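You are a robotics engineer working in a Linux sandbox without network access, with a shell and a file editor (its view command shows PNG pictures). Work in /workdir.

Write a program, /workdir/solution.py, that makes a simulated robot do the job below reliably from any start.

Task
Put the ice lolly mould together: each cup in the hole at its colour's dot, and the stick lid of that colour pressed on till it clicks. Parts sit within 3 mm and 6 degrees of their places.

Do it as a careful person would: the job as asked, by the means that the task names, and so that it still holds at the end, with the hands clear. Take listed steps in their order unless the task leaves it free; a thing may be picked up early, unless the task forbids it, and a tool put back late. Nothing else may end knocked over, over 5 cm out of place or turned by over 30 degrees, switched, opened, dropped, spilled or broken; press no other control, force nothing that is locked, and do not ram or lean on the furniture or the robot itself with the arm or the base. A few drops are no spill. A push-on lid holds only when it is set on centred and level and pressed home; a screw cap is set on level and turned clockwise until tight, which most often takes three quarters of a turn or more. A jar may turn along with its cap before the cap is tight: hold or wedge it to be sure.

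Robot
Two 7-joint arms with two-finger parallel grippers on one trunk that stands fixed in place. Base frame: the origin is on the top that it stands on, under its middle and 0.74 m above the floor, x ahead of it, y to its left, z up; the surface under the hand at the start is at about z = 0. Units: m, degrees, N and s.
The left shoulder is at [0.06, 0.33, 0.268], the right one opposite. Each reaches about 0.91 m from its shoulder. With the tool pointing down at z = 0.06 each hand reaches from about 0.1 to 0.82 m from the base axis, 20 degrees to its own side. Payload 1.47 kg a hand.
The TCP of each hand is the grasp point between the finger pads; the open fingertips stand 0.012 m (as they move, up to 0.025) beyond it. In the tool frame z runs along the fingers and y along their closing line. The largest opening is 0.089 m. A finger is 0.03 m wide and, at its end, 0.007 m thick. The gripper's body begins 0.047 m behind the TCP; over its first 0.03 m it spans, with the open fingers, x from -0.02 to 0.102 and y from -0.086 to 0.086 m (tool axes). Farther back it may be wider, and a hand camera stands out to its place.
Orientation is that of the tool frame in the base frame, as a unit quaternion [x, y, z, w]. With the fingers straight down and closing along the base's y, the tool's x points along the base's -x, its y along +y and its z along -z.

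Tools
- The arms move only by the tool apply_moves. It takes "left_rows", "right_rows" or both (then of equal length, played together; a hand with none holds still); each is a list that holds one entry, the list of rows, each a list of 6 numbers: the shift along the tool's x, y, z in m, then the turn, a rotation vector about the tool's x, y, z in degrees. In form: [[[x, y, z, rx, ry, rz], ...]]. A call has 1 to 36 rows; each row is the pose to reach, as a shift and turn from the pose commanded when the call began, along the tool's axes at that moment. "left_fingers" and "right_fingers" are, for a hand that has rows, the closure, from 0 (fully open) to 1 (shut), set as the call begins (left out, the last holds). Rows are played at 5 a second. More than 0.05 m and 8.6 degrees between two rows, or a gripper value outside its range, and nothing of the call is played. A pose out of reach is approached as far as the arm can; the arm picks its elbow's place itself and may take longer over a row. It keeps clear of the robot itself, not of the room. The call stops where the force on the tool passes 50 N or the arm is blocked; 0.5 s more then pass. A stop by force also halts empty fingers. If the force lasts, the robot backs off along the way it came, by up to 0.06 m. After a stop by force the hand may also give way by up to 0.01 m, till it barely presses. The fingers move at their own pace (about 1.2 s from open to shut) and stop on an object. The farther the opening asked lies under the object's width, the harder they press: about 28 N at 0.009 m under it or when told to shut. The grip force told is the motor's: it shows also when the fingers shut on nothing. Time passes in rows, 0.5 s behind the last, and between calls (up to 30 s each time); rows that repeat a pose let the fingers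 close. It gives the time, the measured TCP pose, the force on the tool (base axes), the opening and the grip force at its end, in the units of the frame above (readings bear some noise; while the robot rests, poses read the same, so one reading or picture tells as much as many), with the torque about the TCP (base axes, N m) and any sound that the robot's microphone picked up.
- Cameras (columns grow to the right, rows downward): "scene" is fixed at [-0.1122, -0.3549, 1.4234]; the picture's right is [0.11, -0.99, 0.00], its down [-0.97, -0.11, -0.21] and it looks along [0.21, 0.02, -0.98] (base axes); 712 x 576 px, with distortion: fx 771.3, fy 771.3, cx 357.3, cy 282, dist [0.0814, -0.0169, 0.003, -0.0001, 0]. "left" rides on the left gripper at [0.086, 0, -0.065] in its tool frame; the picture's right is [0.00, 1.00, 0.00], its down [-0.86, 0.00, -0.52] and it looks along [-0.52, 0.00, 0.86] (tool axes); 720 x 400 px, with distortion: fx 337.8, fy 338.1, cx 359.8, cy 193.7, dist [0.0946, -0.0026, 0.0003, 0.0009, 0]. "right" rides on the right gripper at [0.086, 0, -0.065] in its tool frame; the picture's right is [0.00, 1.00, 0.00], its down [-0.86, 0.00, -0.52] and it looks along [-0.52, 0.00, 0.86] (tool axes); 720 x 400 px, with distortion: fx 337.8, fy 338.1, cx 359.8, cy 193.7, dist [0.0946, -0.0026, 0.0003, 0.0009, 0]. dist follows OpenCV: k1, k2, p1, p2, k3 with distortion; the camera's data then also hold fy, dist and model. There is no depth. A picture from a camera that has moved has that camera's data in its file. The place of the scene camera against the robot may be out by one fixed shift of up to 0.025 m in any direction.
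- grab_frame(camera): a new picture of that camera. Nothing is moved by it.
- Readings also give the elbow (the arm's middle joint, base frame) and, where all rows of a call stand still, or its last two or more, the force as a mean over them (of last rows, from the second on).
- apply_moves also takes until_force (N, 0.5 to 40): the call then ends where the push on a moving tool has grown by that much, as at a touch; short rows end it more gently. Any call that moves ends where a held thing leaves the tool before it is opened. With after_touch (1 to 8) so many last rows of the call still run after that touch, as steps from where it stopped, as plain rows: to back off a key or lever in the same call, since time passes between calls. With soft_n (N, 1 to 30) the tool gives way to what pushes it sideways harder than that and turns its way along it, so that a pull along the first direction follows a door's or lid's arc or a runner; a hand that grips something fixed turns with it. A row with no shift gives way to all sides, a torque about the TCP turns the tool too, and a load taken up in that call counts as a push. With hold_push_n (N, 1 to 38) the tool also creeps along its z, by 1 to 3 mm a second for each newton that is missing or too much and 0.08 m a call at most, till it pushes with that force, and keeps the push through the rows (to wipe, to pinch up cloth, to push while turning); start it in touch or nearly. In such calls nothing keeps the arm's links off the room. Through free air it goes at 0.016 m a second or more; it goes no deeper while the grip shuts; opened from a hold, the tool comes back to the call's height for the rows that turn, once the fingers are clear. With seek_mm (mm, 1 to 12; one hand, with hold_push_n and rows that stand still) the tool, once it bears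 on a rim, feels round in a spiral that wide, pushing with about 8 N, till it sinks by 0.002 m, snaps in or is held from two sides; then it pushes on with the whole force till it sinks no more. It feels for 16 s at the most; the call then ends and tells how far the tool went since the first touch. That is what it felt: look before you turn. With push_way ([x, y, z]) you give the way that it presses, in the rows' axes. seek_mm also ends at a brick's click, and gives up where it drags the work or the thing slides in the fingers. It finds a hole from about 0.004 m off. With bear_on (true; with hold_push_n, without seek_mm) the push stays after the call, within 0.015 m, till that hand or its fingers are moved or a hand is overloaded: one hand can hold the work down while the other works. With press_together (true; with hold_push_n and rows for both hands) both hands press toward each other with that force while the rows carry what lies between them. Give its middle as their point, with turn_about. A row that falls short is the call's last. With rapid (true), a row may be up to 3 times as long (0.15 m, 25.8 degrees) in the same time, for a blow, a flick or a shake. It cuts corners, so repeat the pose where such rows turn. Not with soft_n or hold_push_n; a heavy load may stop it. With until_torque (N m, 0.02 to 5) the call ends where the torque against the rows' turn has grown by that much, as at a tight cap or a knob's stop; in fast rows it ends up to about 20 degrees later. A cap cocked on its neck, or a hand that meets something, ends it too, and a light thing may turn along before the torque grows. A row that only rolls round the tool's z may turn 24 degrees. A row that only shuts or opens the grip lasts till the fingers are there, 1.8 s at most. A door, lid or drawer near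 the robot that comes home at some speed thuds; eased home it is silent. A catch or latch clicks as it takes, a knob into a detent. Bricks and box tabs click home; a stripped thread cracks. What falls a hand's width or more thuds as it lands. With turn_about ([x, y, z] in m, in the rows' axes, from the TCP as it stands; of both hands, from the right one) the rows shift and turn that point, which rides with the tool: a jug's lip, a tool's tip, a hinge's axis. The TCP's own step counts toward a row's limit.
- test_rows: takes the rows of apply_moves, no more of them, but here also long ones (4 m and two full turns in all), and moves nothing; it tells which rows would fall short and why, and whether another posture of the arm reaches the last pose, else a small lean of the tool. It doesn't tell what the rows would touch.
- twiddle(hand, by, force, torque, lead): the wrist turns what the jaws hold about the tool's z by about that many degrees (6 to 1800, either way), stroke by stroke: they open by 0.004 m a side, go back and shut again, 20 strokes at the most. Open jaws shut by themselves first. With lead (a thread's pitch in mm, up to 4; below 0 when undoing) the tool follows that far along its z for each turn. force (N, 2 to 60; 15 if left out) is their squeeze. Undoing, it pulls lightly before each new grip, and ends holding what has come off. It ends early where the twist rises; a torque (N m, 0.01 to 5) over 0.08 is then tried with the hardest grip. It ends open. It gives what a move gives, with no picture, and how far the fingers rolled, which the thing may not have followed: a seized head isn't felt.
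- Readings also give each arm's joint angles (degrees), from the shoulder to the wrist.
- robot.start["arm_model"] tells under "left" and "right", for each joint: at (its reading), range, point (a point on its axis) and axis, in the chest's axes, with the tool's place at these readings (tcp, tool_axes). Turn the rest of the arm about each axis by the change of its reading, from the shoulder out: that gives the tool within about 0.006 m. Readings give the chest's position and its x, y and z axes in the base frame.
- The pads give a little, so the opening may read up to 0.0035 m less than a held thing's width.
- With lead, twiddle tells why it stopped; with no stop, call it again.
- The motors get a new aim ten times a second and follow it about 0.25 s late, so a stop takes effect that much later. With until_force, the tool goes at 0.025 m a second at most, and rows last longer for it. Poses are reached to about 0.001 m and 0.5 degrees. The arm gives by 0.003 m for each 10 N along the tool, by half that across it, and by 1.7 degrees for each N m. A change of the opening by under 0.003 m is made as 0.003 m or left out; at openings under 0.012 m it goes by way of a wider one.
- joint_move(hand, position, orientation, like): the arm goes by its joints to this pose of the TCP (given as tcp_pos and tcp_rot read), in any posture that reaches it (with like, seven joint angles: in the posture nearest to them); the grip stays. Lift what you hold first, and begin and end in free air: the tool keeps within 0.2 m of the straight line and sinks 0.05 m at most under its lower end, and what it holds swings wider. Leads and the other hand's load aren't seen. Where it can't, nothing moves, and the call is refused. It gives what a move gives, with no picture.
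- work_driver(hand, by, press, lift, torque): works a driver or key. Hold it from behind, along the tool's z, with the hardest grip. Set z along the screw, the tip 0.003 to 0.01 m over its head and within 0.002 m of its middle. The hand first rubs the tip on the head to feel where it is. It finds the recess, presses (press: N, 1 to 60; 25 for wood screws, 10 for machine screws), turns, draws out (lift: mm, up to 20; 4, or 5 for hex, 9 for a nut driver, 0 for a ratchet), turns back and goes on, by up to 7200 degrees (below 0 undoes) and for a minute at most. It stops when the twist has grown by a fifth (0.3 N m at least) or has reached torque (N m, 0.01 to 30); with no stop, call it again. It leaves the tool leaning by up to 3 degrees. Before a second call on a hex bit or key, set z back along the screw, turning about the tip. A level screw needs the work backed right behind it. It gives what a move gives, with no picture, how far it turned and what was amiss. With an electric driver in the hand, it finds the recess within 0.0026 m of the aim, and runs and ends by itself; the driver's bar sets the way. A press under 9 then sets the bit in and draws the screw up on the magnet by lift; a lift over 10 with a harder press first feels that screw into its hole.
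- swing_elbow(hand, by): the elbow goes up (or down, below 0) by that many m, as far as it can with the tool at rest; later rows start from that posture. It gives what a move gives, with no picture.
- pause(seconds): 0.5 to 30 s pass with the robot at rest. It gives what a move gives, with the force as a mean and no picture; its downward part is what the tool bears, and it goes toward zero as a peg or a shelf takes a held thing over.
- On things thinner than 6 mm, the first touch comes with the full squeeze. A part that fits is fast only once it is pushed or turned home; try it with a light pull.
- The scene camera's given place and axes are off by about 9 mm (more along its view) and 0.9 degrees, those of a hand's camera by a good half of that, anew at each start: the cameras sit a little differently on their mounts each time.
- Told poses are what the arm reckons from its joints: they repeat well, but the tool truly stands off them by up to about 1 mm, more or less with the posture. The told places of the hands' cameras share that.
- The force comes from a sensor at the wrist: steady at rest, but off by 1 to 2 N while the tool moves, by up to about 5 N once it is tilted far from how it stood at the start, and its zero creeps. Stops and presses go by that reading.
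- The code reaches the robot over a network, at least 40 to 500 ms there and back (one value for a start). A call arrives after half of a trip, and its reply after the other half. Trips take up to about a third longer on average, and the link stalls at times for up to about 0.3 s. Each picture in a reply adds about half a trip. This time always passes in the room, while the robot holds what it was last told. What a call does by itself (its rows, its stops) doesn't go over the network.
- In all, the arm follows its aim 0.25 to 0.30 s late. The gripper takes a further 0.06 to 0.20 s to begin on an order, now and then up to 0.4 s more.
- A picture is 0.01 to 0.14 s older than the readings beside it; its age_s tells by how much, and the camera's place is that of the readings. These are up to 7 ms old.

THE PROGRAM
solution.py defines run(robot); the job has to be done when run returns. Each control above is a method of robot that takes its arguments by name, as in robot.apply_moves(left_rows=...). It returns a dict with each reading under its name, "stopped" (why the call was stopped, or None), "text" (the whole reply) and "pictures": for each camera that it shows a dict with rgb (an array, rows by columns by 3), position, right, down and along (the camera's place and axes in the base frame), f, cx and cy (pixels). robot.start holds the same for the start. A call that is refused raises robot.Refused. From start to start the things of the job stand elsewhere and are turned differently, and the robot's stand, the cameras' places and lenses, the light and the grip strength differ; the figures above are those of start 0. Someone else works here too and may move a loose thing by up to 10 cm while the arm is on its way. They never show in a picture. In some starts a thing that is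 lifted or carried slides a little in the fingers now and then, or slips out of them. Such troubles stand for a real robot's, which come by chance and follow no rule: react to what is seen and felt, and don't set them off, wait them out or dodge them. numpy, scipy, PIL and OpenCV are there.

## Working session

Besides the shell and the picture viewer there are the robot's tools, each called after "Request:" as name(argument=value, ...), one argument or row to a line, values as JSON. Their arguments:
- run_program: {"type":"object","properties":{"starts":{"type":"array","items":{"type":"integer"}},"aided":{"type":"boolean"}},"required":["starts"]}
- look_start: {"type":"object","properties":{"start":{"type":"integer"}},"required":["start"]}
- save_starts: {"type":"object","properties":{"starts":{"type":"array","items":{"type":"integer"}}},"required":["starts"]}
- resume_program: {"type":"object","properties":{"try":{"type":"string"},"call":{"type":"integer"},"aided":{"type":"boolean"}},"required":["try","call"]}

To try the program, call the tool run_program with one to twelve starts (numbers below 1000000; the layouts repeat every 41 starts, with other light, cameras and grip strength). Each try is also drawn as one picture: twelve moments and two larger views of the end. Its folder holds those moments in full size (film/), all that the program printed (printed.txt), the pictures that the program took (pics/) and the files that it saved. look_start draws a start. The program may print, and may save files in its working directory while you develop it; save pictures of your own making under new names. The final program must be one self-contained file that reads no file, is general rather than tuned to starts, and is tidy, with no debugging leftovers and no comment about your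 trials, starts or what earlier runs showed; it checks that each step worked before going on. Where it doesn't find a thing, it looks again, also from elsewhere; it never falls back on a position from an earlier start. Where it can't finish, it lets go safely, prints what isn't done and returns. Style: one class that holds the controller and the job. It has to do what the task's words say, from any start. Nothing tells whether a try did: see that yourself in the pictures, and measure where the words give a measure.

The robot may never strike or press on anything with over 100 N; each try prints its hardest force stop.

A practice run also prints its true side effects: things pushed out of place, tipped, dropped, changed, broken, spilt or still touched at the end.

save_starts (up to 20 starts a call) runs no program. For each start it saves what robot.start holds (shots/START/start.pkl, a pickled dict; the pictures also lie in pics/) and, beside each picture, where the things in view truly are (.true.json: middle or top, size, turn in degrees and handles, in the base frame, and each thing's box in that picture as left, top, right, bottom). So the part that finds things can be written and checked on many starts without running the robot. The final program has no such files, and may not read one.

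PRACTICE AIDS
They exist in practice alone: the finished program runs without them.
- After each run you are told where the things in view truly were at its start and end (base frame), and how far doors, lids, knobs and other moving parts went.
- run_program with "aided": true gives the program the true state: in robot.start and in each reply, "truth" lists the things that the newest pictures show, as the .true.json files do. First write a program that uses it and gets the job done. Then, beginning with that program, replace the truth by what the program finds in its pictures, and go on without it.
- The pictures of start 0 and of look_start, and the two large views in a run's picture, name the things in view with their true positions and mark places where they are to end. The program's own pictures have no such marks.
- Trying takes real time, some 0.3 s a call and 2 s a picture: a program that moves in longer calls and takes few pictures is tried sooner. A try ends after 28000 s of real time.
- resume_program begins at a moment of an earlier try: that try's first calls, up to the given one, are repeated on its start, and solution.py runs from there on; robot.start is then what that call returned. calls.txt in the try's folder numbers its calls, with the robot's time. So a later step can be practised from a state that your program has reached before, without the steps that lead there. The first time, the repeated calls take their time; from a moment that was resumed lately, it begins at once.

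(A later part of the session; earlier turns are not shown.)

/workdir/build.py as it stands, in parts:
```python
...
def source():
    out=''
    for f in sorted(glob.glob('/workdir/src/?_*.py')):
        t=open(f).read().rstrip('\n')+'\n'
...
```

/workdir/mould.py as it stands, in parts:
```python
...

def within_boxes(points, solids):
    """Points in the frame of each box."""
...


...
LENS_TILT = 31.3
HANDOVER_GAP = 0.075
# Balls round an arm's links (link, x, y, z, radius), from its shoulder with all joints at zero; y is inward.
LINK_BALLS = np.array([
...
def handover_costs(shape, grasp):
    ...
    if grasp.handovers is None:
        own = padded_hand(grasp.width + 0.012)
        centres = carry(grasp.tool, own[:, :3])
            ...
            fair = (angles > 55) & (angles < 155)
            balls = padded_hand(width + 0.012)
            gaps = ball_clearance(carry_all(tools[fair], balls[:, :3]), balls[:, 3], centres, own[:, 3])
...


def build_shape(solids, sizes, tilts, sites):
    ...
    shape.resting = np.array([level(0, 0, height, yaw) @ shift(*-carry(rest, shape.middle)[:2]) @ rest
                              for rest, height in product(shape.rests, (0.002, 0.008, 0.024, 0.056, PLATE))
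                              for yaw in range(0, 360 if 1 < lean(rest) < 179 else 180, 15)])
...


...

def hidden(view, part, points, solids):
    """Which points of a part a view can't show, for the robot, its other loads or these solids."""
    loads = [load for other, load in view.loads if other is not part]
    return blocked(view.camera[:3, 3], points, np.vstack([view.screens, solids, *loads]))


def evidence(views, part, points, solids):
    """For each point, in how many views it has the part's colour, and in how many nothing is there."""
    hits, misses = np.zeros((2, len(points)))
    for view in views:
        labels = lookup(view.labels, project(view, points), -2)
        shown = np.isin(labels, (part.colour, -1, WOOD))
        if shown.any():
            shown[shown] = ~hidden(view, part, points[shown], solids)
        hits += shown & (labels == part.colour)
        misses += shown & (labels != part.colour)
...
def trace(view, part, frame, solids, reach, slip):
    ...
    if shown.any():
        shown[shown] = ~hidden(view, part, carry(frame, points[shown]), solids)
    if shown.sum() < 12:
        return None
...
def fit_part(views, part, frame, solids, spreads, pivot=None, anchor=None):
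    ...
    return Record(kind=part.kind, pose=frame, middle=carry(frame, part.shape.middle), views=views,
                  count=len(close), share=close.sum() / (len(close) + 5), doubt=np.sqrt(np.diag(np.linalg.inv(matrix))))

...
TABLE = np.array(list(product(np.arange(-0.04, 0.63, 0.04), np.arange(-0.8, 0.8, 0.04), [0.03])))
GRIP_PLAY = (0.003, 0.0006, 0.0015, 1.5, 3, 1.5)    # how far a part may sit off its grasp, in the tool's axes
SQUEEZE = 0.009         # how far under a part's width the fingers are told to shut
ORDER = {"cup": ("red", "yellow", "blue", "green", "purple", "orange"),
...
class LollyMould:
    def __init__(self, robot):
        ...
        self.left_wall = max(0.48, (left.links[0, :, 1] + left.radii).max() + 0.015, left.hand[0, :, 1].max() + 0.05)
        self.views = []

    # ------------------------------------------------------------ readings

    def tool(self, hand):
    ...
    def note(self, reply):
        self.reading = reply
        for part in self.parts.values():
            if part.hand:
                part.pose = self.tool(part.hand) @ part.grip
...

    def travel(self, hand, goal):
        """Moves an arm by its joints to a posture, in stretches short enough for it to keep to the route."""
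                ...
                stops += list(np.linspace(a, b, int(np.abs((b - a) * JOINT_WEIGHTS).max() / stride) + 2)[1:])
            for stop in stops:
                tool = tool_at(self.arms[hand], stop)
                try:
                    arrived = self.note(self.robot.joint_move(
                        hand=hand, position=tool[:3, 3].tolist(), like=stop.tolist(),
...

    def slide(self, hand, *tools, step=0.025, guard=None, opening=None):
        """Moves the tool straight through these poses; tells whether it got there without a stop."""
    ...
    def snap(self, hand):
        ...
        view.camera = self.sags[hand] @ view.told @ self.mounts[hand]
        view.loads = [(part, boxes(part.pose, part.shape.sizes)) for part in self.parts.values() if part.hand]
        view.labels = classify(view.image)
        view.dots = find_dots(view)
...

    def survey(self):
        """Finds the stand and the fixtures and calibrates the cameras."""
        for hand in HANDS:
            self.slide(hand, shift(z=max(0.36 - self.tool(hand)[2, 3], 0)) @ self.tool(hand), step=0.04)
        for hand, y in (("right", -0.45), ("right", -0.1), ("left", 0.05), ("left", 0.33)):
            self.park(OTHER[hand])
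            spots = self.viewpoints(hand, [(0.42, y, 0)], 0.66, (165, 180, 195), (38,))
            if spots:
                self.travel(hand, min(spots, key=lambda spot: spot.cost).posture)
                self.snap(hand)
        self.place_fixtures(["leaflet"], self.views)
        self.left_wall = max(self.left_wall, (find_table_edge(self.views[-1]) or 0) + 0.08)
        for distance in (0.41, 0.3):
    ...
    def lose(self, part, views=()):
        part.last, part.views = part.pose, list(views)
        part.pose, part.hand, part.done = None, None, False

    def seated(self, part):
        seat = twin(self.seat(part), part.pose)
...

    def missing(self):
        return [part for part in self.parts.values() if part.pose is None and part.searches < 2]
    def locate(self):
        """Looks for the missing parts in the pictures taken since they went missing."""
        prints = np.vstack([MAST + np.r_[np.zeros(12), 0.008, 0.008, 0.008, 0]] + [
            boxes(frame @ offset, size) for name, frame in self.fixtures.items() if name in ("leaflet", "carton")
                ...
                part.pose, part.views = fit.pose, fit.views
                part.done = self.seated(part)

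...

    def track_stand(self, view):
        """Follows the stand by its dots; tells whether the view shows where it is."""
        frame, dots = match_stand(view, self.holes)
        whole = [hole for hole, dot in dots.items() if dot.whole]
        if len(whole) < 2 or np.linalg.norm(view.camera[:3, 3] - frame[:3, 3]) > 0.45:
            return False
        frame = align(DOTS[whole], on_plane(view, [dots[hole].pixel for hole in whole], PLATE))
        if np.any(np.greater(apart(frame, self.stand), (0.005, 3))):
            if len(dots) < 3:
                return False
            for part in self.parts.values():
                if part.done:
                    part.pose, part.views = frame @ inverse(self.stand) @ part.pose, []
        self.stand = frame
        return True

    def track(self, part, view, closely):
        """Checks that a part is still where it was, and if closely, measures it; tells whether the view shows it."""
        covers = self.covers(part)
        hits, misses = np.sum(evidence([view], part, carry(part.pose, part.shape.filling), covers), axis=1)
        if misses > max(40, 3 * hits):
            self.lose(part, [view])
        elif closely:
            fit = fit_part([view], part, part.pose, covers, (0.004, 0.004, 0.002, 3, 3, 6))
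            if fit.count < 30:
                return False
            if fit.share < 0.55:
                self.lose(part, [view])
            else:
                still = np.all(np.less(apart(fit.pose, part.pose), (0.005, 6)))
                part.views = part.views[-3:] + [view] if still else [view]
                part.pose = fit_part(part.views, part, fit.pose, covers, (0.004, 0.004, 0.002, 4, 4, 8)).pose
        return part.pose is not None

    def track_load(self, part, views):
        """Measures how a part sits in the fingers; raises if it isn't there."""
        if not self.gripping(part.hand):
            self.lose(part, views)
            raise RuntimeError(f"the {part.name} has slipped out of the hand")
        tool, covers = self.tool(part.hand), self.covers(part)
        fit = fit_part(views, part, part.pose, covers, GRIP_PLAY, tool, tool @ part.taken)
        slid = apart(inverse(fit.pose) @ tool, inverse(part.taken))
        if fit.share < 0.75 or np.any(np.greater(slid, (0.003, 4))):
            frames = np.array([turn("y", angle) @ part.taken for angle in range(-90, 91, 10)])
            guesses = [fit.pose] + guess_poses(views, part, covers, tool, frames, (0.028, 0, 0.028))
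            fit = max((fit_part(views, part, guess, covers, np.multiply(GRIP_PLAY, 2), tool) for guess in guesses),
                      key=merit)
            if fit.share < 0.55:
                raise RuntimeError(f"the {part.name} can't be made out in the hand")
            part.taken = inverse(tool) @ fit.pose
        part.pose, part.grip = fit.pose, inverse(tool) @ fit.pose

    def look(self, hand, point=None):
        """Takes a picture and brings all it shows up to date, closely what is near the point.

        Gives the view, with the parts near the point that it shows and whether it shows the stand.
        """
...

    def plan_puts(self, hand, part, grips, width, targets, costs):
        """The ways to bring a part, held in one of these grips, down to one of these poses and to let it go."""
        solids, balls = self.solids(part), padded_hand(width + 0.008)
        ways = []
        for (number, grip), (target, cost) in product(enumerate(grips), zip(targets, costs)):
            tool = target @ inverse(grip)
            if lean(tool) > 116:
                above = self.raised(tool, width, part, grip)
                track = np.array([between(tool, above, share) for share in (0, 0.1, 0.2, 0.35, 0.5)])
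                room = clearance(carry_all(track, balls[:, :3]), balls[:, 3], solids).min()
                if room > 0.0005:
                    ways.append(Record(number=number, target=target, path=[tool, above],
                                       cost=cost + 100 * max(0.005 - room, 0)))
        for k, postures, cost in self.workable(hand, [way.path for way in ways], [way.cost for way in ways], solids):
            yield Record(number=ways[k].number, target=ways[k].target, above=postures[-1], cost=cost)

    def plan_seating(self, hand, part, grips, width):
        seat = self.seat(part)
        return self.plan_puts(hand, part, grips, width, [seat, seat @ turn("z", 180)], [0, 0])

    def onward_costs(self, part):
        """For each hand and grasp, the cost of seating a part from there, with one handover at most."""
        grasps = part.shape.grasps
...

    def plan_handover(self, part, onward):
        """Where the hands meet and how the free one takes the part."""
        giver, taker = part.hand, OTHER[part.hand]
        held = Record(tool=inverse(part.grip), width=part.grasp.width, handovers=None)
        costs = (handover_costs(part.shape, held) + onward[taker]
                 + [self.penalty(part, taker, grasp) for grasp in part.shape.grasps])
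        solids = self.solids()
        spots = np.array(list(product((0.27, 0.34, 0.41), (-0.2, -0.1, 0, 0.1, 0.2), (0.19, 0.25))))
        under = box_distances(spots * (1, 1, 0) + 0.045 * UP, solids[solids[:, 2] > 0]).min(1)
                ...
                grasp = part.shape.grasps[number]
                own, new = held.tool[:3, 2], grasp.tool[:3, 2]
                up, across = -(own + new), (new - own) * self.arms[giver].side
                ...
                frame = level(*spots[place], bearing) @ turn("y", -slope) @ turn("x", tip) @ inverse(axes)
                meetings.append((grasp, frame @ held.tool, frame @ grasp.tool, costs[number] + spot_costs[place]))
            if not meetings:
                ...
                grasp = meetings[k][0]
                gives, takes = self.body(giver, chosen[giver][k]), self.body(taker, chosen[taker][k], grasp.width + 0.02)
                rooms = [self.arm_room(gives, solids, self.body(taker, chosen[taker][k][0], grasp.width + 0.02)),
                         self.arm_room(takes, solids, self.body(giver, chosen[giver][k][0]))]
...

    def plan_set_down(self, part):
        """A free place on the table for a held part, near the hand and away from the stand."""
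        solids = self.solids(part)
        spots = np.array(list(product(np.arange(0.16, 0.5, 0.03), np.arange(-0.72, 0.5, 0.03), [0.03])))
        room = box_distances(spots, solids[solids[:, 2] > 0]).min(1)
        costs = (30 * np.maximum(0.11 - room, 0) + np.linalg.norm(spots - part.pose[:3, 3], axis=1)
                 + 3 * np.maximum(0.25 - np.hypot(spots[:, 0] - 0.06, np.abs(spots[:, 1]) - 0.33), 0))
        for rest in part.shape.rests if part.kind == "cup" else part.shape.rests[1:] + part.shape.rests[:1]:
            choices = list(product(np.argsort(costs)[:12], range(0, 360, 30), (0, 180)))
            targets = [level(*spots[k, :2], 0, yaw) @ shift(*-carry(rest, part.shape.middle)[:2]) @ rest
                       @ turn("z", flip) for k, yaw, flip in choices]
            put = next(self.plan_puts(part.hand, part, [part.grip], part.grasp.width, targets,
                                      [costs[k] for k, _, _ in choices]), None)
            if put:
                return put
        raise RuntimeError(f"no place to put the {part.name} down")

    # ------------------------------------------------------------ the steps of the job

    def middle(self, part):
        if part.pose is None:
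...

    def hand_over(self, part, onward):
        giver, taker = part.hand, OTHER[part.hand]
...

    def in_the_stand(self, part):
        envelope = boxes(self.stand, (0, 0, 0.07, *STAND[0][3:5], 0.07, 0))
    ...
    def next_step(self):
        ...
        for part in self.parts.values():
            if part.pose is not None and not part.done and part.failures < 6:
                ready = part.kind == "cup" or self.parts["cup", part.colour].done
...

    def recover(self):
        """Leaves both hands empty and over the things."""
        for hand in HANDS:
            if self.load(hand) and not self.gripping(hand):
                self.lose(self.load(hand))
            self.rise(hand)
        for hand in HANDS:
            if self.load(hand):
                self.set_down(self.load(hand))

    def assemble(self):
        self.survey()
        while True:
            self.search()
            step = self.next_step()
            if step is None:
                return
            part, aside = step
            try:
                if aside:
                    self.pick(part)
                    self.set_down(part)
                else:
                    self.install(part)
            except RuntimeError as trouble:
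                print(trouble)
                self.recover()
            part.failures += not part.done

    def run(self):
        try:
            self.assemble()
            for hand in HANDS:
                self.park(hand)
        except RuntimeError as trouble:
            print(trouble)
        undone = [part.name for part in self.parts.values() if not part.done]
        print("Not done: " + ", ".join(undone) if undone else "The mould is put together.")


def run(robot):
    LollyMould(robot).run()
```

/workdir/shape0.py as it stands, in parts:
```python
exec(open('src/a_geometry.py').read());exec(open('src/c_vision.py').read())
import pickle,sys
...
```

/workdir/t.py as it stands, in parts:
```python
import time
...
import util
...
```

```bash
cd /workdir && cat offplan.py; python - <<'E'
from dev import *
from truth import *
import glob,collections
c=collections.Counter()
for f in glob.glob('runs/01[34]*/log.pkl'):
    L=read(f)
    for i,(n,k,r) in enumerate(L):
        if isinstance(r,str):
            j=i-1
            while 'left_tcp_pos' not in L[j][2]: j-=1
            h=k['hand'];p=L[j][2];print(f,i,r,'\n',k,'\n',p[h+'_joint angles'],p[h+'_tcp_pos'],p[OTHER[h]+'_joint angles']);continue
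        if r.get('heard'): c[str(r['heard'])[:100]]+=1
        if r.get('stopped'): c[str(r['stopped'])[8:110].split(':',1)[-1][:70]]+=1
for k,v in c.items(): print(v,k)
L=read('runs/014_start0/log.pkl')
for i in range(434,441): print(i,L[i][0],L[i][2].get('stopped'),L[i][2].get('right_width'),L[i][2].get('right_contact_force'),L[i][2].get('right_tcp_pos'))
E
```

```text
import sys,time,os
os.environ['OMP_NUM_THREADS']='1';os.environ['OPENBLAS_NUM_THREADS']='1'
from truth import *
from stats import things
from util import load
np.set_printoptions(precision=2,suppress=True,linewidth=170)
class Fake:
    def __init__(s,i): s.start=load(i)
def setq(m,h,q,w=None):
    T=tool_at(m.arms[h],q);r=dict(m.reading);r[h+'_joint angles']=list(q);r[h+'_tcp_pos']=T[:3,3];r[h+'_tcp_rot']=Rotation.from_matrix(T[:3,:3]).as_quat();r['stopped']=None
    if w is not None:r[h+'_width']=w
    m.note(r)
def go(m,h,q,log):
    t=time.time();r=m.route(h,q);log.append('r%d%s'%(len(r)-1,'(%.0fs)'%(time.time()-t) if time.time()-t>1 else ''));setq(m,h,q)
def world(i):
    m=LollyMould(Fake(i));th=things(i);m.fixtures=fixtures(th);t=th['lolly stand'];m.stand=level(*t['centre'][:2],0,t['yaw']);m.holes=list(range(6))
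    ys=[]
    for (k,c),p in m.parts.items():
        t=th.get(COLOURS[c]+(' lolly cup' if k=='cup' else ' stick lid'))
        if not t: continue
        ys.append(t['centre'][1])
        c=part_pose(t,k);c=c[2:] if t['tilt']==114 else c[:2]
        S=m.solids(p);p.pose=max(c,key=lambda T:min(box_distances(carry(T,p.shape.skin),S[S[:,2]>0]).min(),.002)+1e-6*m.random.random())
    m.left_wall=max(.485,max(ys)+.16)
    return m
for i in map(int,sys.argv[1:]):
    t0=time.time();m=world(i);out=[];log=[]
    for h in HANDS[::-1]:
        try: go(m,h,PARKED[h],log)
        except RuntimeError as e: out.append('park '+str(e))
    for h in HANDS: setq(m,h,PARKED[h])
    for p in m.parts.values():
        if p.pose is None: continue
        try:
            on=m.onward_costs(p);pk=m.plan_pick(p,on);h=pk.hand
            s='%s %s:%s@%.0f c%.1f'%(p.name,h[0],pk.grasp.site,180-lean(pk.path[0]),pk.cost)
            setq(m,h,m.joints(h),pk.opening);go(m,h,pk.above,log)
            p.hand=h;p.grip=inverse(pk.grasp.tool);p.grasp=pk.grasp
            top=m.way_out(pk.path[0],pk.grasp.width,p,p.grip)[0][1];q,ok=solve_arm(m.arms[h],top[None],pk.above[None]);setq(m,h,q[0],pk.grasp.width)
            for n in range(4):
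                put=next(m.plan_seating(p.hand,p,[p.grip],p.grasp.width),None) if p.grasp.final else None
                if put:break
                ho=m.plan_handover(p,on);g=p.hand;t=OTHER[g];s+=' >%s:%s'%(t[0],ho.grasp.site)
                go(m,g,ho.meet,log);setq(m,t,m.joints(t),ho.grasp.width+.02);go(m,t,ho.wait,log)
                W=p.pose;p.hand=t;p.grasp=ho.grasp;p.grip=inverse(ho.grasp.tool)
                q,ok=solve_arm(m.arms[t],(W@ho.grasp.tool)[None],ho.wait[None]);setq(m,t,q[0],ho.grasp.width)
                q,ok=solve_arm(m.arms[g],(m.tool(g)@shift(z=-.075))[None],ho.meet[None]);setq(m,g,q[0])
                go(m,g,PARKED[g],log)
            h=p.hand;go(m,h,put.above,log);p.hand=None;p.pose=put.target;p.done=True
            if pk.cost>3.6 or s.count('>')>1 or(pk.cost>2 and '>' not in s): out.append(s)
        except RuntimeError as e:
            out.append('FAIL %s %s %s'%(p.name,e,p.pose[:3,3]));p.hand=None;p.pose=m.seat(p)
        for h in HANDS: setq(m,h,PARKED[h])
    print(i,'%.0fs'%(time.time()-t0),'; '.join(out),'|',' '.join(l for l in log if l not in('r1','r2')),flush=True)
runs/014_start0/log.pkl 446 it found no way there; nothing moved 
 {'hand': 'left', 'position': [0.40353771116741644, -0.0923209452324395, 0.19502363815065982], 'like': [68.14365035283242, 9.315361774234601, -9.7448235331217, 148.39611955056, 19.96190713663769, -36.03441720863357, 135.843088361556], 'orientation': [0.567485658409648, 0.6658777763070863, -0.028375870256155806, 0.48348901177472875]} 
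 [38.7, -5.6, -3.1, 134.3, 34.2, 40.0, 100.6] [0.4114, 0.0079, 0.198] [-62.1, -22.0, -2.0, 94.8, -1.0, 90.1, 1.0]
52  the force on the tool changed by as much as was asked; the commanded 
5 snap
1 thud
2  the held thing left the tool; the commanded pose is now the measured 
2  the force on the tool changed by as much as was asked (hand on the ot
434 apply_moves None 0.0301 [-0.1, 0.1, 0.3] [0.4102, -0.1043, 0.2142]
435 grab_frame None None None None
436 apply_moves None 0.0301 [0.0, 0.0, 0.3] [0.4095, -0.0693, 0.2061]
437 grab_frame None None None None
438 apply_moves stopped in row 8 (right hand): the force on the tool changed by as much as was asked (hand on the other arm); the commanded pose now lies on the row's line, as far along as the tool got 0.0304 [0.3, -0.6, 0.2] [0.4116, -0.0391, 0.1965]
439 apply_moves None 0.0304 [0.1, -0.5, 0.3] [0.4115, -0.0391, 0.1965]
440 apply_moves None 0.0301 [-0.2, 0.4, 0.5] [0.4109, -0.0748, 0.2044]
```

```bash
cd /workdir && python - <<'E'
from dev import *
from truth import *
import glob
for f in glob.glob('runs/01[34]*/log.pkl'):
    L=read(f)
    for i,(n,k,r) in enumerate(L):
        if isinstance(r,dict) and 'other arm' in str(r.get('stopped')):
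            T={h:pose(r[h+'_tcp_pos'],Rotation.from_quat(r[h+'_tcp_rot']).as_matrix()) for h in HANDS}
            B={h:hand_balls(r[h+'_width']) for h in HANDS};C={h:carry(T[h],B[h][:,:3]) for h in HANDS}
            D=np.linalg.norm(C['left'][:,None]-C['right'],axis=2)-B['left'][:,3:]-B['right'][:,3]
            a,b=np.unravel_index(D.argmin(),D.shape);print(f,i,D.min().round(4),B['left'][a],B['right'][b],r['left_width'],r['right_width'])
L=read('runs/014_start0/log.pkl');r=L[444][2] if 'left_tcp_pos' in L[444][2] else L[443][2]
m=LollyMould(type('F',(),{'start':L[0][2]}));q=np.linspace(r['left_joint angles'],L[446][1]['like'],7)
print(np.array([tool_at(m.arms['left'],x)[:3,3] for x in q]).T)
E
```

```text
runs/014_start0/log.pkl 394 0.0009 [-0.0059 -0.0192  0.0217  0.0035] [ 0.0118 -0.0198  0.0216  0.0035] 0.0315 0.0325
runs/014_start0/log.pkl 438 -0.0 [-0.0118  0.0198  0.0216  0.0035] [-0.0059  0.0187  0.0217  0.0035] 0.0325 0.0304
[[ 0.4116  0.4274  0.4379  0.4418  0.438   0.4254  0.4035]
 [ 0.0081 -0.0037 -0.0177 -0.0341 -0.0527 -0.0727 -0.0923]
 [ 0.1981  0.1808  0.1709  0.1682  0.1719  0.1813  0.195 ]]
```

```bash
cd /workdir && python - <<'E'
from dev import *
from truth import *
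import glob
for f in glob.glob('runs/01[34]*/log.pkl'):
    L=read(f)
    for i,(n,k,r) in enumerate(L):
        if isinstance(r,dict) and ('left the tool' in str(r.get('stopped')) or r.get('heard')=='thud' or 'thud' in str(r.get('heard'))):
            for j in range(i-1,min(i+3,len(L))):
                n,k,r=L[j]
                if 'left_width' in r: print(f[5:15],j,n,[(r[h+'_width'],r[h+'_grasp_force']) for h in HANDS],repr(r.get('heard')),str(r['stopped'])[:60],[(t['name'],t['centre'],t['tilt']) for t in r['truth'] if t['name'] in('yellow stick lid',)])
E
grep -n "lose\|!!" runs/014_start1/trace.txt | cut -c1-150 | head -30
```

```text
014_start3 354 joint_move [(0.0118, 23.0), (0.0281, 0.0)] None None [('yellow stick lid', [0.452, -0.068, 0.237], 14)]
014_start3 355 joint_move [(0.003, 0.1), (0.0281, 0.1)] 'thud' stopped (left hand): the held thing left the tool; the comma [('yellow stick lid', [0.469, -0.383, 0.026], 96)]
014_start0 672 apply_moves [(0.0329, 2.5), (0.0539, 26.0)] None None [('yellow stick lid', [0.352, -0.294, 0.087], 0)]
014_start0 673 apply_moves [(0.0315, 0.1), (0.0539, 25.9)] None stopped in row 3 (left hand): the held thing left the tool;  [('yellow stick lid', [0.352, -0.294, 0.087], 0)]
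014_start0 674 apply_moves [(0.0315, 0.0), (0.0539, 26.0)] None None [('yellow stick lid', [0.352, -0.294, 0.087], 0)]
014_start0 675 apply_moves [(0.0315, 0.2), (0.0539, 25.9)] None None [('yellow stick lid', [0.352, -0.294, 0.087], 0)]
182: 408  638.3  !! install yellow lid the yellow lid did not go in
188: 417  656.3     lose yellow lid 
280: 598  916.0  !! install orange lid the orange lid did not go in
286: 607  934.8     lose orange lid 
293: 628  975.6    !! track_load orange lid  the orange lid can't be made out in the hand
294: 628  975.6   !! hand_over orange lid  the orange lid can't be made out in the hand
295: 628  975.6  !! install orange lid the orange lid can't be made out in the hand
298: 628  975.6   !! set_down orange lid no place to put the orange lid down
299: 628  975.6  !! recover  no place to put the orange lid down
```

```bash
cd /workdir && cat > ed.py <<'E'
def rep(f,a,b,n=1):
    p='/workdir/src/'+f+'.py';s=open(p).read()
    assert s.count(a)>=1,(f,a[:60])
    assert n!=1 or s.count(a)==1,('many',f,a[:60])
    open(p,'w').write(s.replace(a,b))
def between(f,start,end,new):
    "replace from start up to (not including) end"
    p='/workdir/src/'+f+'.py';s=open(p).read()
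    i=s.index(start);j=s.index(end,i+len(start)) if end else len(s)
    open(p,'w').write(s[:i]+new+s[j:])
E
python - <<'E'
from ed import *
# models
rep('b_models','''own = padded_hand(grasp.width + 0.012)''','''own = padded_hand(grasp.width + HANDOVER_OPENING)''')
rep('b_models','''balls = padded_hand(width + 0.012)''','''balls = padded_hand(width + HANDOVER_OPENING)''')
rep('b_models','''HANDOVER_GAP = 0.075
''','''HANDOVER_GAP = 0.075        # how far from its grasp a hand waits for a part
HANDOVER_OPENING = 0.014    # how much wider than the part its fingers are then
''')
rep('b_models','(0.002, 0.008, 0.024, 0.056, PLATE)','(0.002, 0.008, 0.024, 0.041, 0.056, PLATE)')
rep('a_geometry','''def within_boxes(''','''def swollen(solids, margin):
    return solids + np.r_[np.zeros(12), np.full(4, margin)]


def within_boxes(''')
# vision
between('c_vision','def hidden(view','def evidence','''def hidden(view, part, points, solids):
    """Which points of a part a view can't show, for the robot, its other loads or these solids."""
    loads = [view.parts[key] for key in view.loads if key != (part.kind, part.colour)]
    return blocked(view.camera[:3, 3], points, np.vstack([view.screens, solids, *loads]))


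def merged(view, part, points):
    """Which points of a part a view shows against the other part of its colour."""
    eye, mate = view.camera[:3, 3], view.parts.get(("cup" if part.kind == "lid" else "lid", part.colour))
    if mate is None:
        return np.zeros(len(points), bool)
    return blocked(eye, eye + 8 * (points - eye), swollen(mate, 0.0025))


''')
rep('c_vision','''        shown[shown] = ~hidden(view, part, carry(frame, points[shown]), solids)
    if shown.sum() < 12:''','''        placed = carry(frame, points[shown])
        shown[shown] = ~(hidden(view, part, placed, solids) | merged(view, part, placed))
    if shown.sum() < 12:''')
rep('c_vision',''', doubt=np.sqrt(np.diag(np.linalg.inv(matrix))))''',')')
# control
rep('d_control','''GRIP_PLAY = (0.003, 0.0006, 0.0015, 1.5, 3, 1.5)    # how far a part may sit off its grasp, in the tool's axes
''','''GRIP_PLAY = (0.001, 0.0005, 0.001, 1, 1.5, 1)       # how far a part sits off its grasp, in the tool's axes
SLIDE_PLAY = (0.004, 0.0005, 0.004, 1, 5, 1)        # and how far it moves when it slides in the fingers
''')
rep('d_control','''        self.views = []

''','''        self.views = []
        self.clicks = 0

''')
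rep('d_control','''        self.reading = reply
''','''        self.reading = reply
        self.clicks += any(sound in str(reply.get("heard")) for sound in ("snap", "click"))
''')
between('d_control','    def travel(self','    def slide(','''    def stride(self, hand, posture):
        """One move by the joints; tells whether the arm took it on and kept to the posture."""
        tool = tool_at(self.arms[hand], posture)
        try:
            arrived = self.note(self.robot.joint_move(
                hand=hand, position=tool[:3, 3].tolist(), like=posture.tolist(),
                orientation=Rotation.from_matrix(tool[:3, :3]).as_quat().tolist()))
        except self.robot.Refused:
            return False
        if not arrived:
            raise RuntimeError(f"the {hand} arm was stopped: {self.reading['stopped']}")
        return self.departure(hand, posture) < 0.03

    def travel(self, hand, goal):
        """Moves an arm by its joints to a posture, in stretches short enough for it to keep to the route."""
        for longest in (40, 25, 12, 12, 8, 8):
            route = self.route(hand, goal)
            stops = []
            for a, b in zip(route, route[1:]):
                length = longest if wrist_lead(self.arms[hand], np.linspace(a, b, 5)).min() > 0.08 else min(longest, 12)
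                stops += list(np.linspace(a, b, int(np.abs((b - a) * JOINT_WEIGHTS).max() / length) + 2)[1:])
            all(self.stride(hand, stop) for stop in stops)
            if np.all(np.less(apart(self.tool(hand), tool_at(self.arms[hand], goal)), (0.008, 5))):
                return
        raise RuntimeError(f"the {hand} arm did not get there")

''')
rep('d_control','''            all(self.stride(hand, stop) for stop in stops)
''','''            for stop in stops:
                if not self.stride(hand, stop):
                    break
''')
# sight
rep('e_sight','''        view.loads = [(part, boxes(part.pose, part.shape.sizes)) for part in self.parts.values() if part.hand]
''','''        view.parts = {key: boxes(part.pose, part.shape.sizes) for key, part in self.parts.items()
                      if part.pose is not None}
        view.loads = [key for key, part in self.parts.items() if part.hand]
''')
rep('e_sight','''[MAST + np.r_[np.zeros(12), 0.008, 0.008, 0.008, 0]]''','''[swollen(MAST, 0.008)]''')
between('e_sight','    def seated(self','    def missing(','''    def check_seat(self, part):
        """Marks a part as done if it sits in its place."""
        seat = twin(self.seat(part), part.pose)
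        gap = np.linalg.norm(carry(part.pose, part.shape.middle) - carry(seat, part.shape.middle))
        part.done = (part.kind == "cup" or part.clicked) and gap < 0.005 and apart(part.pose, seat)[1] < 9
        if part.done:
            part.pose = seat

''')
rep('e_sight','''                part.done = self.seated(part)''','''                self.check_seat(part)''')
between('e_sight','    def track(self',None,'''    def track(self, part, view, closely):
        """Checks that a part is still where it was and, if closely, measures it."""
        covers = self.covers(part)
        hits, misses = np.sum(evidence([view], part, carry(part.pose, part.shape.filling), covers), axis=1)
        if misses > max(40, 3 * hits):
            self.lose(part, [view])
        elif closely:
            fit = fit_part([view], part, part.pose, covers, (0.004, 0.004, 0.002, 3, 3, 6))
            if fit.count >= 30 and fit.share < 0.55:
                self.lose(part, [view])
            elif fit.count >= 30:
                still = np.all(np.less(apart(fit.pose, part.pose), (0.005, 6)))
                part.views = part.views[-3:] + [view] if still else [view]
                part.pose = fit_part(part.views, part, fit.pose, covers, (0.004, 0.004, 0.002, 4, 4, 8)).pose
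                self.check_seat(part)

    def track_load(self, part, views):
        """Measures how a part sits in the fingers; raises if it isn't there."""
        if not self.gripping(part.hand):
            self.lose(part, views)
            raise RuntimeError(f"the {part.name} has slipped out of the hand")
        tool, covers = self.tool(part.hand), self.covers(part)
        taken = tool @ part.taken
        fit = fit_part(views, part, part.pose, covers, GRIP_PLAY, tool, taken)
        slid = np.linalg.norm(fit.middle - carry(taken, part.shape.middle)) > 0.0015 or apart(fit.pose, taken)[1] > 2.5
        if slid or fit.share < 0.7 or len(views) > 1:
            guesses = [fit.pose] + [tool @ shift(x, 0, z) @ part.taken for x, z in product((-0.005, 0.005), repeat=2)]
            fits = [fit_part(views, part, guess, covers, SLIDE_PLAY, tool, taken) for guess in guesses]
            fit = max(fits, key=lambda fit: min(fit.count, 40) * fit.share - 0.3 * apart(fit.pose, taken)[1])
            if fit.count < 25 or fit.share < 0.6:
                return
            part.taken = inverse(tool) @ fit.pose
        part.pose, part.grip = fit.pose, inverse(tool) @ fit.pose

    def look(self, hand, point=None):
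        """Takes a picture and brings all that it shows up to date, closely what is near the point."""
        view = self.snap(hand)
        self.track_stand(view)
        if self.load(hand):
            self.track_load(self.load(hand), [view])
        for part in self.parts.values():
            if part.pose is not None and not part.hand:
                near = point is not None and np.linalg.norm((carry(part.pose, part.shape.middle) - point)[:2]) < 0.1
                self.track(part, view, near and not part.done)
        self.locate()
        return view
''')
between('e_sight','    def track_stand(self','    def track(self','''    def track_stand(self, view):
        """Follows the stand by its dots."""
        frame, dots = match_stand(view, self.holes)
        whole = [hole for hole, dot in dots.items() if dot.whole]
        if len(whole) < 2 or np.linalg.norm(view.camera[:3, 3] - frame[:3, 3]) > 0.45:
            return
        frame = align(DOTS[whole], on_plane(view, [dots[hole].pixel for hole in whole], PLATE))
        if np.any(np.greater(apart(frame, self.stand), (0.005, 3))):
            if len(dots) < 3:
                return
            for part in self.parts.values():
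                if part.done:
                    part.pose, part.views = frame @ inverse(self.stand) @ part.pose, []
        self.stand = frame

''')
# plan
between('f_plan','    def plan_puts(self','    def plan_seating','''    def plan_puts(self, hand, part, grips, width, targets, costs):
        """The ways to bring a part, held in one of these grips, down to one of these poses and to let it go.

        The hand first hovers a little to one side, where its camera shows the part and its place apart.
        """
        solids, balls = self.solids(part), padded_hand(width + 0.008)
        ways = []
        for (number, grip), (target, cost) in product(enumerate(grips), zip(targets, costs)):
            tool = target @ inverse(grip)
            if lean(tool) > 116:
                above = self.raised(tool, width, part, grip)
                inward = np.sign(target[:2, 1] @ (self.arms[hand].points[0] - target[:3, 3])[:2])
                aside = shift(*0.035 * inward * target[:2, 1]) @ above
                track = np.array([between(tool, above, share) for share in (0, 0.1, 0.2, 0.35, 0.5)] + [above, aside])
                room = clearance(carry_all(track, balls[:, :3]), balls[:, 3], solids).min()
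                if room > 0.0005:
                    ways.append(Record(number=number, target=target, path=[tool, above, aside],
                                       cost=cost + 100 * max(0.005 - room, 0)))
        for k, postures, cost in self.workable(hand, [way.path for way in ways], [way.cost for way in ways], solids):
            yield Record(number=ways[k].number, target=ways[k].target, above=postures[-1], cost=cost)

''')
rep('f_plan','''    def plan_handover(self, part, onward):
        """Where the hands meet and how the free one takes the part."""
        giver, taker = part.hand, OTHER[part.hand]
        held = Record(tool=inverse(part.grip), width=part.grasp.width, handovers=None)
        costs = (handover_costs(part.shape, held) + onward[taker]
                 + [self.penalty(part, taker, grasp) for grasp in part.shape.grasps])
        solids = self.solids()
''','''    def taking_costs(self, part, onward):
        """For each grasp, the cost of taking a held part by it with the other hand and of seating it from there."""
        taker, held = OTHER[part.hand], Record(tool=inverse(part.grip), width=part.grasp.width, handovers=None)
        return (handover_costs(part.shape, held) + onward[taker]
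                + [self.penalty(part, taker, grasp) for grasp in part.shape.grasps])

    def plan_handover(self, part, onward):
        """Where the hands meet and how the free one takes the part."""
        giver, taker, held = part.hand, OTHER[part.hand], inverse(part.grip)
        costs, solids = self.taking_costs(part, onward), self.solids()
''')
rep('f_plan','own, new = held.tool[:3, 2]','own, new = held[:3, 2]')
rep('f_plan','frame @ held.tool, frame','frame @ held, frame')
rep('f_plan','''                gives, takes = self.body(giver, chosen[giver][k]), self.body(taker, chosen[taker][k], grasp.width + 0.02)
                rooms = [self.arm_room(gives, solids, self.body(taker, chosen[taker][k][0], grasp.width + 0.02)),''','''                opening = grasp.width + HANDOVER_OPENING
                gives, takes = self.body(giver, chosen[giver][k]), self.body(taker, chosen[taker][k], opening)
                rooms = [self.arm_room(gives, solids, self.body(taker, chosen[taker][k][0], opening)),''')
between('f_plan','    def plan_set_down(self',None,'''    def plan_set_down(self, part):
        """A free place on the table for a held part, well within the hand's reach: at rest, or else as it is held."""
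        solids, shoulder = self.solids(part), self.arms[part.hand].points[0]
        spots = np.array(list(product(np.arange(0.1, 0.5, 0.03), np.arange(-0.66, 0.5, 0.03), [0.03])))
        room = box_distances(spots, solids[solids[:, 2] > 0]).min(1)
        extent = np.linalg.norm((spots - shoulder)[:, :2], axis=1)
        costs = (30 * np.maximum(0.11 - room, 0) + 10 * np.maximum(np.abs(extent - 0.38) - 0.1, 0)
                 + np.linalg.norm(spots - part.pose[:3, 3], axis=1))
        upright = shift(z=-carry(part.grip, part.shape.corners)[:, 2].max()) @ part.grip
        rests = part.shape.rests[:3] if part.kind == "cup" else part.shape.rests[1:]
        for rest, places in product(rests + [turn("y", 180) @ upright], np.split(np.argsort(costs)[:30], [8])):
            choices = list(product(places, range(0, 360, 45), (0, 180)))
            targets = [level(*spots[k, :2], 0, yaw) @ shift(*-carry(rest, part.shape.middle)[:2]) @ rest
                       @ turn("z", flip) for k, yaw, flip in choices]
            put = next(self.plan_puts(part.hand, part, [part.grip], part.grasp.width, targets,
                                      [costs[k] for k, _, _ in choices]), None)
            if put:
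                return put
        raise RuntimeError(f"no place to put the {part.name} down")
''')
rep('f_plan','''        upright = shift(z=-carry(part.grip, part.shape.corners)[:, 2].max()) @ part.grip
''','''        hanging = turn("y", 180) @ shift(z=-carry(part.grip, part.shape.corners)[:, 2].max()) @ part.grip
''')
rep('f_plan','rests + [turn("y", 180) @ upright]','rests + [hanging]')
# job
between('g_job','    def hand_over(self','    def in_the_stand','''    def close_in(self, part, onward, grasp):
        """Measures a part in the other hand from where the free hand waits, and takes it by this grasp or one like it."""
        taker, views = OTHER[part.hand], [self.snap(part.hand)]
        for back in (0.04, None):
            views.append(self.snap(taker))
            self.track_load(part, views)
            turns = np.array([apart(part.pose @ other.tool, self.tool(taker))[1] if other.site == grasp.site
                              and other.width == grasp.width else np.inf for other in part.shape.grasps])
            costs = np.where(turns < 20, self.taking_costs(part, onward) + 0.02 * turns, np.inf)
            if not np.isfinite(costs.min()):
                raise RuntimeError(f"the {part.name} has slid in the fingers")
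            grasp = part.shape.grasps[costs.argmin()]
            if back:
                self.slide(taker, part.pose @ grasp.tool @ shift(z=-back), step=0.01, guard=6)
        self.take(taker, part, grasp)

    def hand_over(self, part, onward):
        giver, taker, opening = part.hand, OTHER[part.hand], self.width(part.hand) + HANDOVER_OPENING
        self.park(taker)
        plan = self.plan_handover(part, onward)
        self.travel(giver, plan.meet)
        self.fingers(taker, plan.grasp.width + HANDOVER_OPENING)
        self.travel(taker, plan.wait)
        try:
            self.close_in(part, onward, plan.grasp)
        except RuntimeError:
            self.slide(taker, tool_at(self.arms[taker], plan.wait), step=0.012, guard=6)
            self.park(taker)
            raise
        self.fingers(giver, opening)
        self.slide(giver, self.tool(giver) @ shift(z=-HANDOVER_GAP), step=0.012)
        self.park(giver)
        self.look(taker)

    def let_go(self, part, frame):
        """Opens the fingers on a part that now rests at this pose, leaves it and looks at it."""
        hand = part.hand
        part.hand, part.pose, part.views = None, frame, []
        self.fingers(hand, self.width(hand) + 0.012)
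        self.slide(hand, self.tool(hand) @ shift(z=-0.04), step=0.012)
        self.rise(hand)
        self.look(hand, self.middle(part))

    def lower(self, part, frame, height, step, guard):
        """Brings a held part over a pose and down to this height or to a touch; gives the height at which it then is."""
        tool = twin(frame, part.pose) @ inverse(part.grip)
        self.slide(part.hand, shift(z=(part.pose - frame)[2, 3]) @ tool, shift(z=height) @ tool, step=step, guard=guard)
        return (part.pose - frame)[2, 3]

    def set_down(self, part):
        put = self.plan_set_down(part)
        self.hover(part.hand, put.above)
        self.look(part.hand)
        self.lower(part, put.target, 0.02, 0.01, 4)
        self.lower(part, put.target, -0.01, 0.004, 3)
        self.let_go(part, part.pose)

    def press(self, part, seat, rest):
        """Lets a lid settle level on its cup, takes it anew and presses in stages, giving way sideways, till it clicks."""
        hand, clicks = part.hand, self.clicks
        self.fingers(hand, part.grasp.width + 0.008)
        self.slide(hand, shift(*(seat - part.pose)[:2, 3], 0.0015) @ self.tool(hand))
        self.fingers(hand, part.grasp.width - SQUEEZE)
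        part.taken = part.grip = inverse(self.tool(hand)) @ shift(z=0.001) @ seat
        for _ in range(14):
            push = self.force(hand) - rest
            if self.clicks > clicks or push[2] > 40:
                break
            self.slide(hand, shift(*0.00015 * push[:2], -0.0025) @ self.tool(hand))
        self.slide(hand, shift(*0.00015 * push[:2], 0.00045 * push[2]) @ self.tool(hand))

    def insert(self, part):
        """Lowers a held part from over its seat into it; tells whether it went home."""
        hand, lid, clear, clicks = part.hand, part.kind == "lid", 0.065, self.clicks
        self.lower(part, self.seat(part), clear, 0.015, 6)
        aim = self.tool(hand)
        self.look_at_seat(part)
        seat = twin(self.seat(part), part.pose)
        if np.any(np.greater(apart(shift(z=clear) @ seat @ inverse(part.grip), aim), (0.008, 8))):
            return False
        rest = self.force(hand)
        height = self.lower(part, seat, 0.015, 0.005, 4)
        if height < 0.018:
            height = self.lower(part, seat, -0.008, 0.0025, 3)
        if lid and 0.004 < height < 0.014:
            self.note(self.robot.apply_moves(**{f"{hand}_rows": [[[0.0] * 6] * 2]}, hold_push_n=9, seek_mm=5,
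                                             push_way=(-self.tool(hand)[2, :3]).tolist()))
            height = (part.pose - seat)[2, 3]
        if lid and height < 0.008 and self.clicks == clicks:
            self.press(part, seat, rest)
        part.clicked = lid and self.clicks > clicks
        if part.clicked or not lid and height < 0.012:
            part.done = part.clicked
            self.let_go(part, seat)
            if part.pose is not None:
                self.check_seat(part)
            return True
        self.slide(hand, shift(z=clear - height) @ self.tool(hand), step=0.012)
        return False

    def look_at_seat(self, part):
        """Measures a held part and its seat."""
        view, cup = self.look(part.hand), self.parts["cup", part.colour]
        if part is not cup:
            if not cup.done:
                raise RuntimeError(f"the {cup.name} is no longer in its hole")
            fit = fit_part([view], cup, cup.pose, self.covers(cup), (0.0015, 0.0015, 0.0003, 0.3, 0.3, 2.5),
                           anchor=twin(self.seat(cup), cup.pose))
            if fit.count > 30 and fit.share > 0.6:
                cup.pose = fit.pose

    def install(self, part):
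        """Takes a part to its seat."""
        onward = self.onward_costs(part)
        self.pick(part, onward)
        looked, setbacks = False, 0
        for _ in range(12):
            put = part.grasp.final and next(self.plan_seating(part.hand, part, [part.grip], part.grasp.width), None)
            if not put:
                looked = False
                try:
                    self.hand_over(part, onward)
                except RuntimeError as trouble:
                    setbacks += 1
                    if not part.hand or not self.gripping(part.hand) or setbacks > 2:
                        raise
                    print(trouble)
            elif not self.hover(part.hand, put.above) or not looked:
                self.look_at_seat(part)
                looked = True
            elif self.insert(part):
                return
            else:
                self.rise(part.hand)
                looked, setbacks = False, setbacks + 1
                if setbacks > 2:
                    break
        raise RuntimeError(f"the {part.name} did not go in")

''')
between('g_job','    def recover(self','def run(robot)','''    def recover(self):
        """Leaves both hands empty and over the things."""
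        for hand in HANDS:
            self.rise(hand)
        for part in [self.load(hand) for hand in HANDS if self.load(hand)]:
            for _ in range(2):
                try:
                    if part.hand and self.gripping(part.hand):
                        self.set_down(part)
                except RuntimeError as trouble:
                    print(trouble)
            if part.hand and self.gripping(part.hand):
                self.lower(part, shift(z=-part.pose[2, 3]) @ part.pose, -0.02, 0.012, 3)
                self.let_go(part, part.pose)
            elif part.hand:
                self.lose(part)

    def attempt(self, step, *arguments):
        try:
            step(*arguments)
        except RuntimeError as trouble:
            print(trouble)
            self.recover()

    def move_aside(self, part):
        self.pick(part)
        self.set_down(part)

    def inspect(self):
        """Looks the stand over."""
        hand = "left" if self.stand[1, 3] > 0 else "right"
        self.park(OTHER[hand])
        self.rise(hand)
        spots = self.viewpoints(hand, [carry(self.stand, PLATE * UP)], 0.28, range(-180, 180, 30), (28, 10))
        if spots:
            self.travel(hand, min(spots, key=lambda spot: spot.cost).posture)
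            self.look(hand)

    def start_afresh(self):
        """Forgets where the loose things are, and looks over the table again."""
        for hand in HANDS:
            self.park(hand)
        for part in self.parts.values():
            if not part.done:
                self.lose(part)
                part.searches, part.failures = 0, 0
        self.place_fixtures(("block", "drainer"), self.overlook())

    def assemble(self):
        self.survey()
        for number in range(3):
            if number:
                self.attempt(self.start_afresh)
            while True:
                self.attempt(self.search)
                step = self.next_step()
                if step is None:
                    break
                part, aside = step
                self.attempt(self.move_aside if aside else self.install, part)
                part.failures += not part.done
            self.attempt(self.inspect)
            if all(part.done for part in self.parts.values()):
                return

    def run(self):
        self.attempt(self.assemble)
        for hand in HANDS:
            self.attempt(self.park, hand)
        undone = [part.name for part in self.parts.values() if not part.done]
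        print("Not done: " + ", ".join(undone) if undone else "The mould is put together.")


''')
rep('g_job','part.failures < 6','part.failures < 4')
rep('e_sight','''    def survey(self):
        """Finds the stand and the fixtures and calibrates the cameras."""
        for hand in HANDS:
            self.slide(hand, shift(z=max(0.36 - self.tool(hand)[2, 3], 0)) @ self.tool(hand), step=0.04)
        for hand, y in (("right", -0.45), ("right", -0.1), ("left", 0.05), ("left", 0.33)):
            self.park(OTHER[hand])
            spots = self.viewpoints(hand, [(0.42, y, 0)], 0.66, (165, 180, 195), (38,))
            if spots:
                self.travel(hand, min(spots, key=lambda spot: spot.cost).posture)
                self.snap(hand)
        self.place_fixtures(["leaflet"], self.views)
''','''    def overlook(self):
        """Pictures of the whole table from high up, from right to left."""
        views = []
        for hand, y in (("right", -0.45), ("right", -0.1), ("left", 0.05), ("left", 0.33)):
            self.park(OTHER[hand])
            spots = self.viewpoints(hand, [(0.42, y, 0)], 0.66, (165, 180, 195), (38,))
            if spots:
                self.travel(hand, min(spots, key=lambda spot: spot.cost).posture)
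                views.append(self.snap(hand))
        return views

    def survey(self):
        """Finds the stand and the fixtures and calibrates the cameras."""
        for hand in HANDS:
            self.slide(hand, shift(z=max(0.36 - self.tool(hand)[2, 3], 0)) @ self.tool(hand), step=0.04)
        self.place_fixtures(["leaflet"], self.overlook())
''')
rep('e_sight','''        part.last, part.views = part.pose, list(views)
''','''        part.last, part.views = part.last if part.pose is None else part.pose, list(views)
''')
E
cat > spy.py <<'E'
"development tracing of the controller against the truth"
from dev import *
from truth import *
import mould
def tname(p): return COLOURS[p.colour]+(' lolly cup' if p.kind=='cup' else ' stick lid')
def err(r,p):
    t=r.truth.get(tname(p))
    if p.pose is None or not t: return '%s'%(p.pose is not None and '%s t%.0f'%(p.pose[:3,3].round(3),lean(p.pose)))
    e=(carry(p.pose,(0,0,.0425 if p.kind=='cup' else -.002))-t['centre'])*1e3
    return 'e%s t%.0f/%d y%.0f'%(e.round(1),lean(p.pose),t['tilt'],(heading(p.pose)-t['yaw']+90)%180-90)
FITS=[]
def spy(r,out,m=None):
    m=m or LollyMould(r);depth=[0];m.log=lambda *a:print('%4d %4.0f'%(r.n,m.reading['time_s']),' '*depth[0],*a,file=out,flush=True)
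    def wrap(name,after=None):
        f=getattr(m,name)
        def g(*a,**k):
            lab=' '.join([name]+[x.name if hasattr(x,'name') else x if isinstance(x,str) else x.site if hasattr(x,'site') else '%.3f'%x for x in a if hasattr(x,'name') or hasattr(x,'site') or isinstance(x,(str,float))][:3])
            if not after: m.log(lab)
            depth[0]+=1;FITS.clear()
            try: v=f(*a,**k)
            except RuntimeError as e: depth[0]-=1;m.log('!!',lab,e);raise
            depth[0]-=1
            if after: m.log(lab,after(v,*a))
            return v
        setattr(m,name,g)
    for n in 'survey install move_aside hand_over set_down recover lose insert start_afresh inspect'.split(): wrap(n)
    wrap('let_go',lambda v,p,*a:'%s %s'%(p.done,err(r,p)))
    wrap('fit_mount',lambda v,h,*a:'%s %s'%(v,(m.mounts[h][:3,3]*1e3).round(1)))
    wrap('plan_pick',lambda v,p,*a:'%s %s @%.0f o%.3f c%.1f %s'%(v.hand,v.grasp.site,180-lean(v.path[0]),v.opening,v.cost,err(r,p)))
    wrap('take',lambda v,h,p,g:'w%.4f %s'%(m.width(h),err(r,p)))
    wrap('lower',lambda v,p,*a:'-> %.4f %s'%(v,'STOP' if m.reading['stopped'] else ''))
    wrap('press',lambda v,p,seat,rest:'clicks %d F%s %s'%(m.clicks,(m.force(p.hand)-rest).round(0),err(r,p)))
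    def tl(v,p,views):
        d=p.grip@p.grasp.tool;f=[x for x in FITS if x.pose is p.pose] or FITS[:1]
        return '%s n%d %.2f off %s ry%.0f %s'%('same' if len(FITS)==1 else 'SLID' if f[0].pose is p.pose else 'POOR',f[0].count,f[0].share,(d[[0,2],3]*1e3).round(1),np.degrees(rotation_vector(d[:3,:3]))[1],err(r,p))
    wrap('track_load',tl)
    def ls(v,p):
        t=r.truth.get('lolly stand');c=m.parts['cup',p.colour];f=FITS[-1] if FITS else None
        return ('stand %s'%(((m.stand[:2,3]-t['centre'][:2])*1e3).round(1)) if t else '')+('' if c is p else ' cup n%d %.2f %s'%(f.count,f.share,err(r,c)))
    wrap('look_at_seat',ls)
    return m
if not hasattr(mould,'last'):
    mould.last=None;_f=mould.fit_part
    def fit(*a,**k): FITS.append(_f(*a,**k));del FITS[:-20];return FITS[-1]
    mould.fit_part=fit
def main(robot,limit=None):
    t0=time.time();r=Tap(robot);m=spy(r,open('trace.txt','w'))
    if limit:
        f=m.next_step;m.next_step=lambda:None if sum(p.done for p in m.parts.values())>=limit else f()
    try: m.run()
    except Exception: traceback.print_exc(file=sys.stdout,limit=-4)
    print('real %.0f (robot %.0f) sim %.0f calls %d'%(time.time()-t0,r.spent,m.reading['time_s'],r.n))
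E
sed -i '/self.fit = fit/d' src/e_sight.py; cp runs/014_start3/solution.py solution.py; python build.py && python -m pyflakes mould.py 2>&1 | head; timeout 500 python offplan.py 0 1
```

```text
python3.13: No module named pyflakes
0 11s green lid r:skirt@33 c4.8 >l:stick >r:handle | 
1 7s green lid r:stick@33 c4.2 >l:handle | Traceback (most recent call last):
  File "<stdin>", line 10, in <module>
  File "/workdir/ed.py", line 3, in rep
    assert s.count(a)>=1,(f,a[:60])
           ^^^^^^^^^^^^^
AssertionError: ('a_geometry', 'def within_boxes(')
```

```bash
d=$(ls -td /tmp/bash_jobs.$UID/*/ | sed -n 2p); ls -la $d; grep -l "close_in" -r /tmp/bash_jobs.$UID/ 2>/dev/null | head; grep -n "def within_boxes" /workdir/src/*
```

```text
total 232
drwxr-xr-x  8 agent agent  4096 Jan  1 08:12 .
drwxr-xr-x 22 root  root   4096 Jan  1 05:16 ..
drwxr-xr-x  2 agent agent  4096 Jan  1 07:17 __pycache__
-rw-r--r--  1 agent agent   287 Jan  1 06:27 build.py
-rw-r--r--  1 agent agent  2892 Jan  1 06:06 cal0.py
-rw-r--r--  1 agent agent  1051 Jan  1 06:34 calls.py
-rw-r--r--  1 agent agent  1508 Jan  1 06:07 col0.py
-rw-r--r--  1 agent agent  2035 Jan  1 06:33 dev.py
-rw-r--r--  1 agent agent   427 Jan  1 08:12 ed.py
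-rw-r--r--  1 agent agent  2857 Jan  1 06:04 ex.py
-rw-r--r--  1 agent agent  1229 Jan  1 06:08 g1.py
-rw-r--r--  1 agent agent   877 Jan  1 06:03 kin0.py
-rw-r--r--  1 agent agent 98376 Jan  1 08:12 mould.py
-rw-r--r--  1 agent agent   989 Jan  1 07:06 offparts.py
-rw-r--r--  1 agent agent  3173 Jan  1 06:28 offplan.py
-rw-r--r--  1 agent agent  2005 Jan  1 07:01 offview.py
-rw-r--r--  1 agent agent  1455 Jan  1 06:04 ov.py
-rw-r--r--  1 agent agent   635 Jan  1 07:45 pic.py
drwxr-xr-x  2 agent agent  4096 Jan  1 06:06 pics
drwxr-xr-x 28 agent agent  4096 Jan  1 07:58 runs
-rw-r--r--  1 agent agent  4451 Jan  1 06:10 shape0.py
-rw-r--r--  1 agent agent  2356 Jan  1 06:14 shape1.py
-rw-r--r--  1 agent agent   838 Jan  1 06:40 sheet.py
drwxr-xr-x 48 agent agent  4096 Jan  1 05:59 shots
-rw-r--r--  1 agent agent  1030 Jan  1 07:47 slips.py
-rw-r--r--  1 agent agent    90 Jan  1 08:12 solution.py
-rw-r--r--  1 agent agent  3170 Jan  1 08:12 spy.py
drwxr-xr-x  2 agent agent  4096 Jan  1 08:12 src
drwxr-xr-x  3 agent agent  4096 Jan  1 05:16 start0
-rw-r--r--  1 agent agent  1429 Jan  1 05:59 stats.py
-rw-r--r--  1 agent agent   847 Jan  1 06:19 t.py
-rw-r--r--  1 agent agent   745 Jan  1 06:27 truth.py
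-rw-r--r--  1 agent agent   815 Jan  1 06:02 util.py
/workdir/src/b_models.py:9:def within_boxes(points, solids):
```

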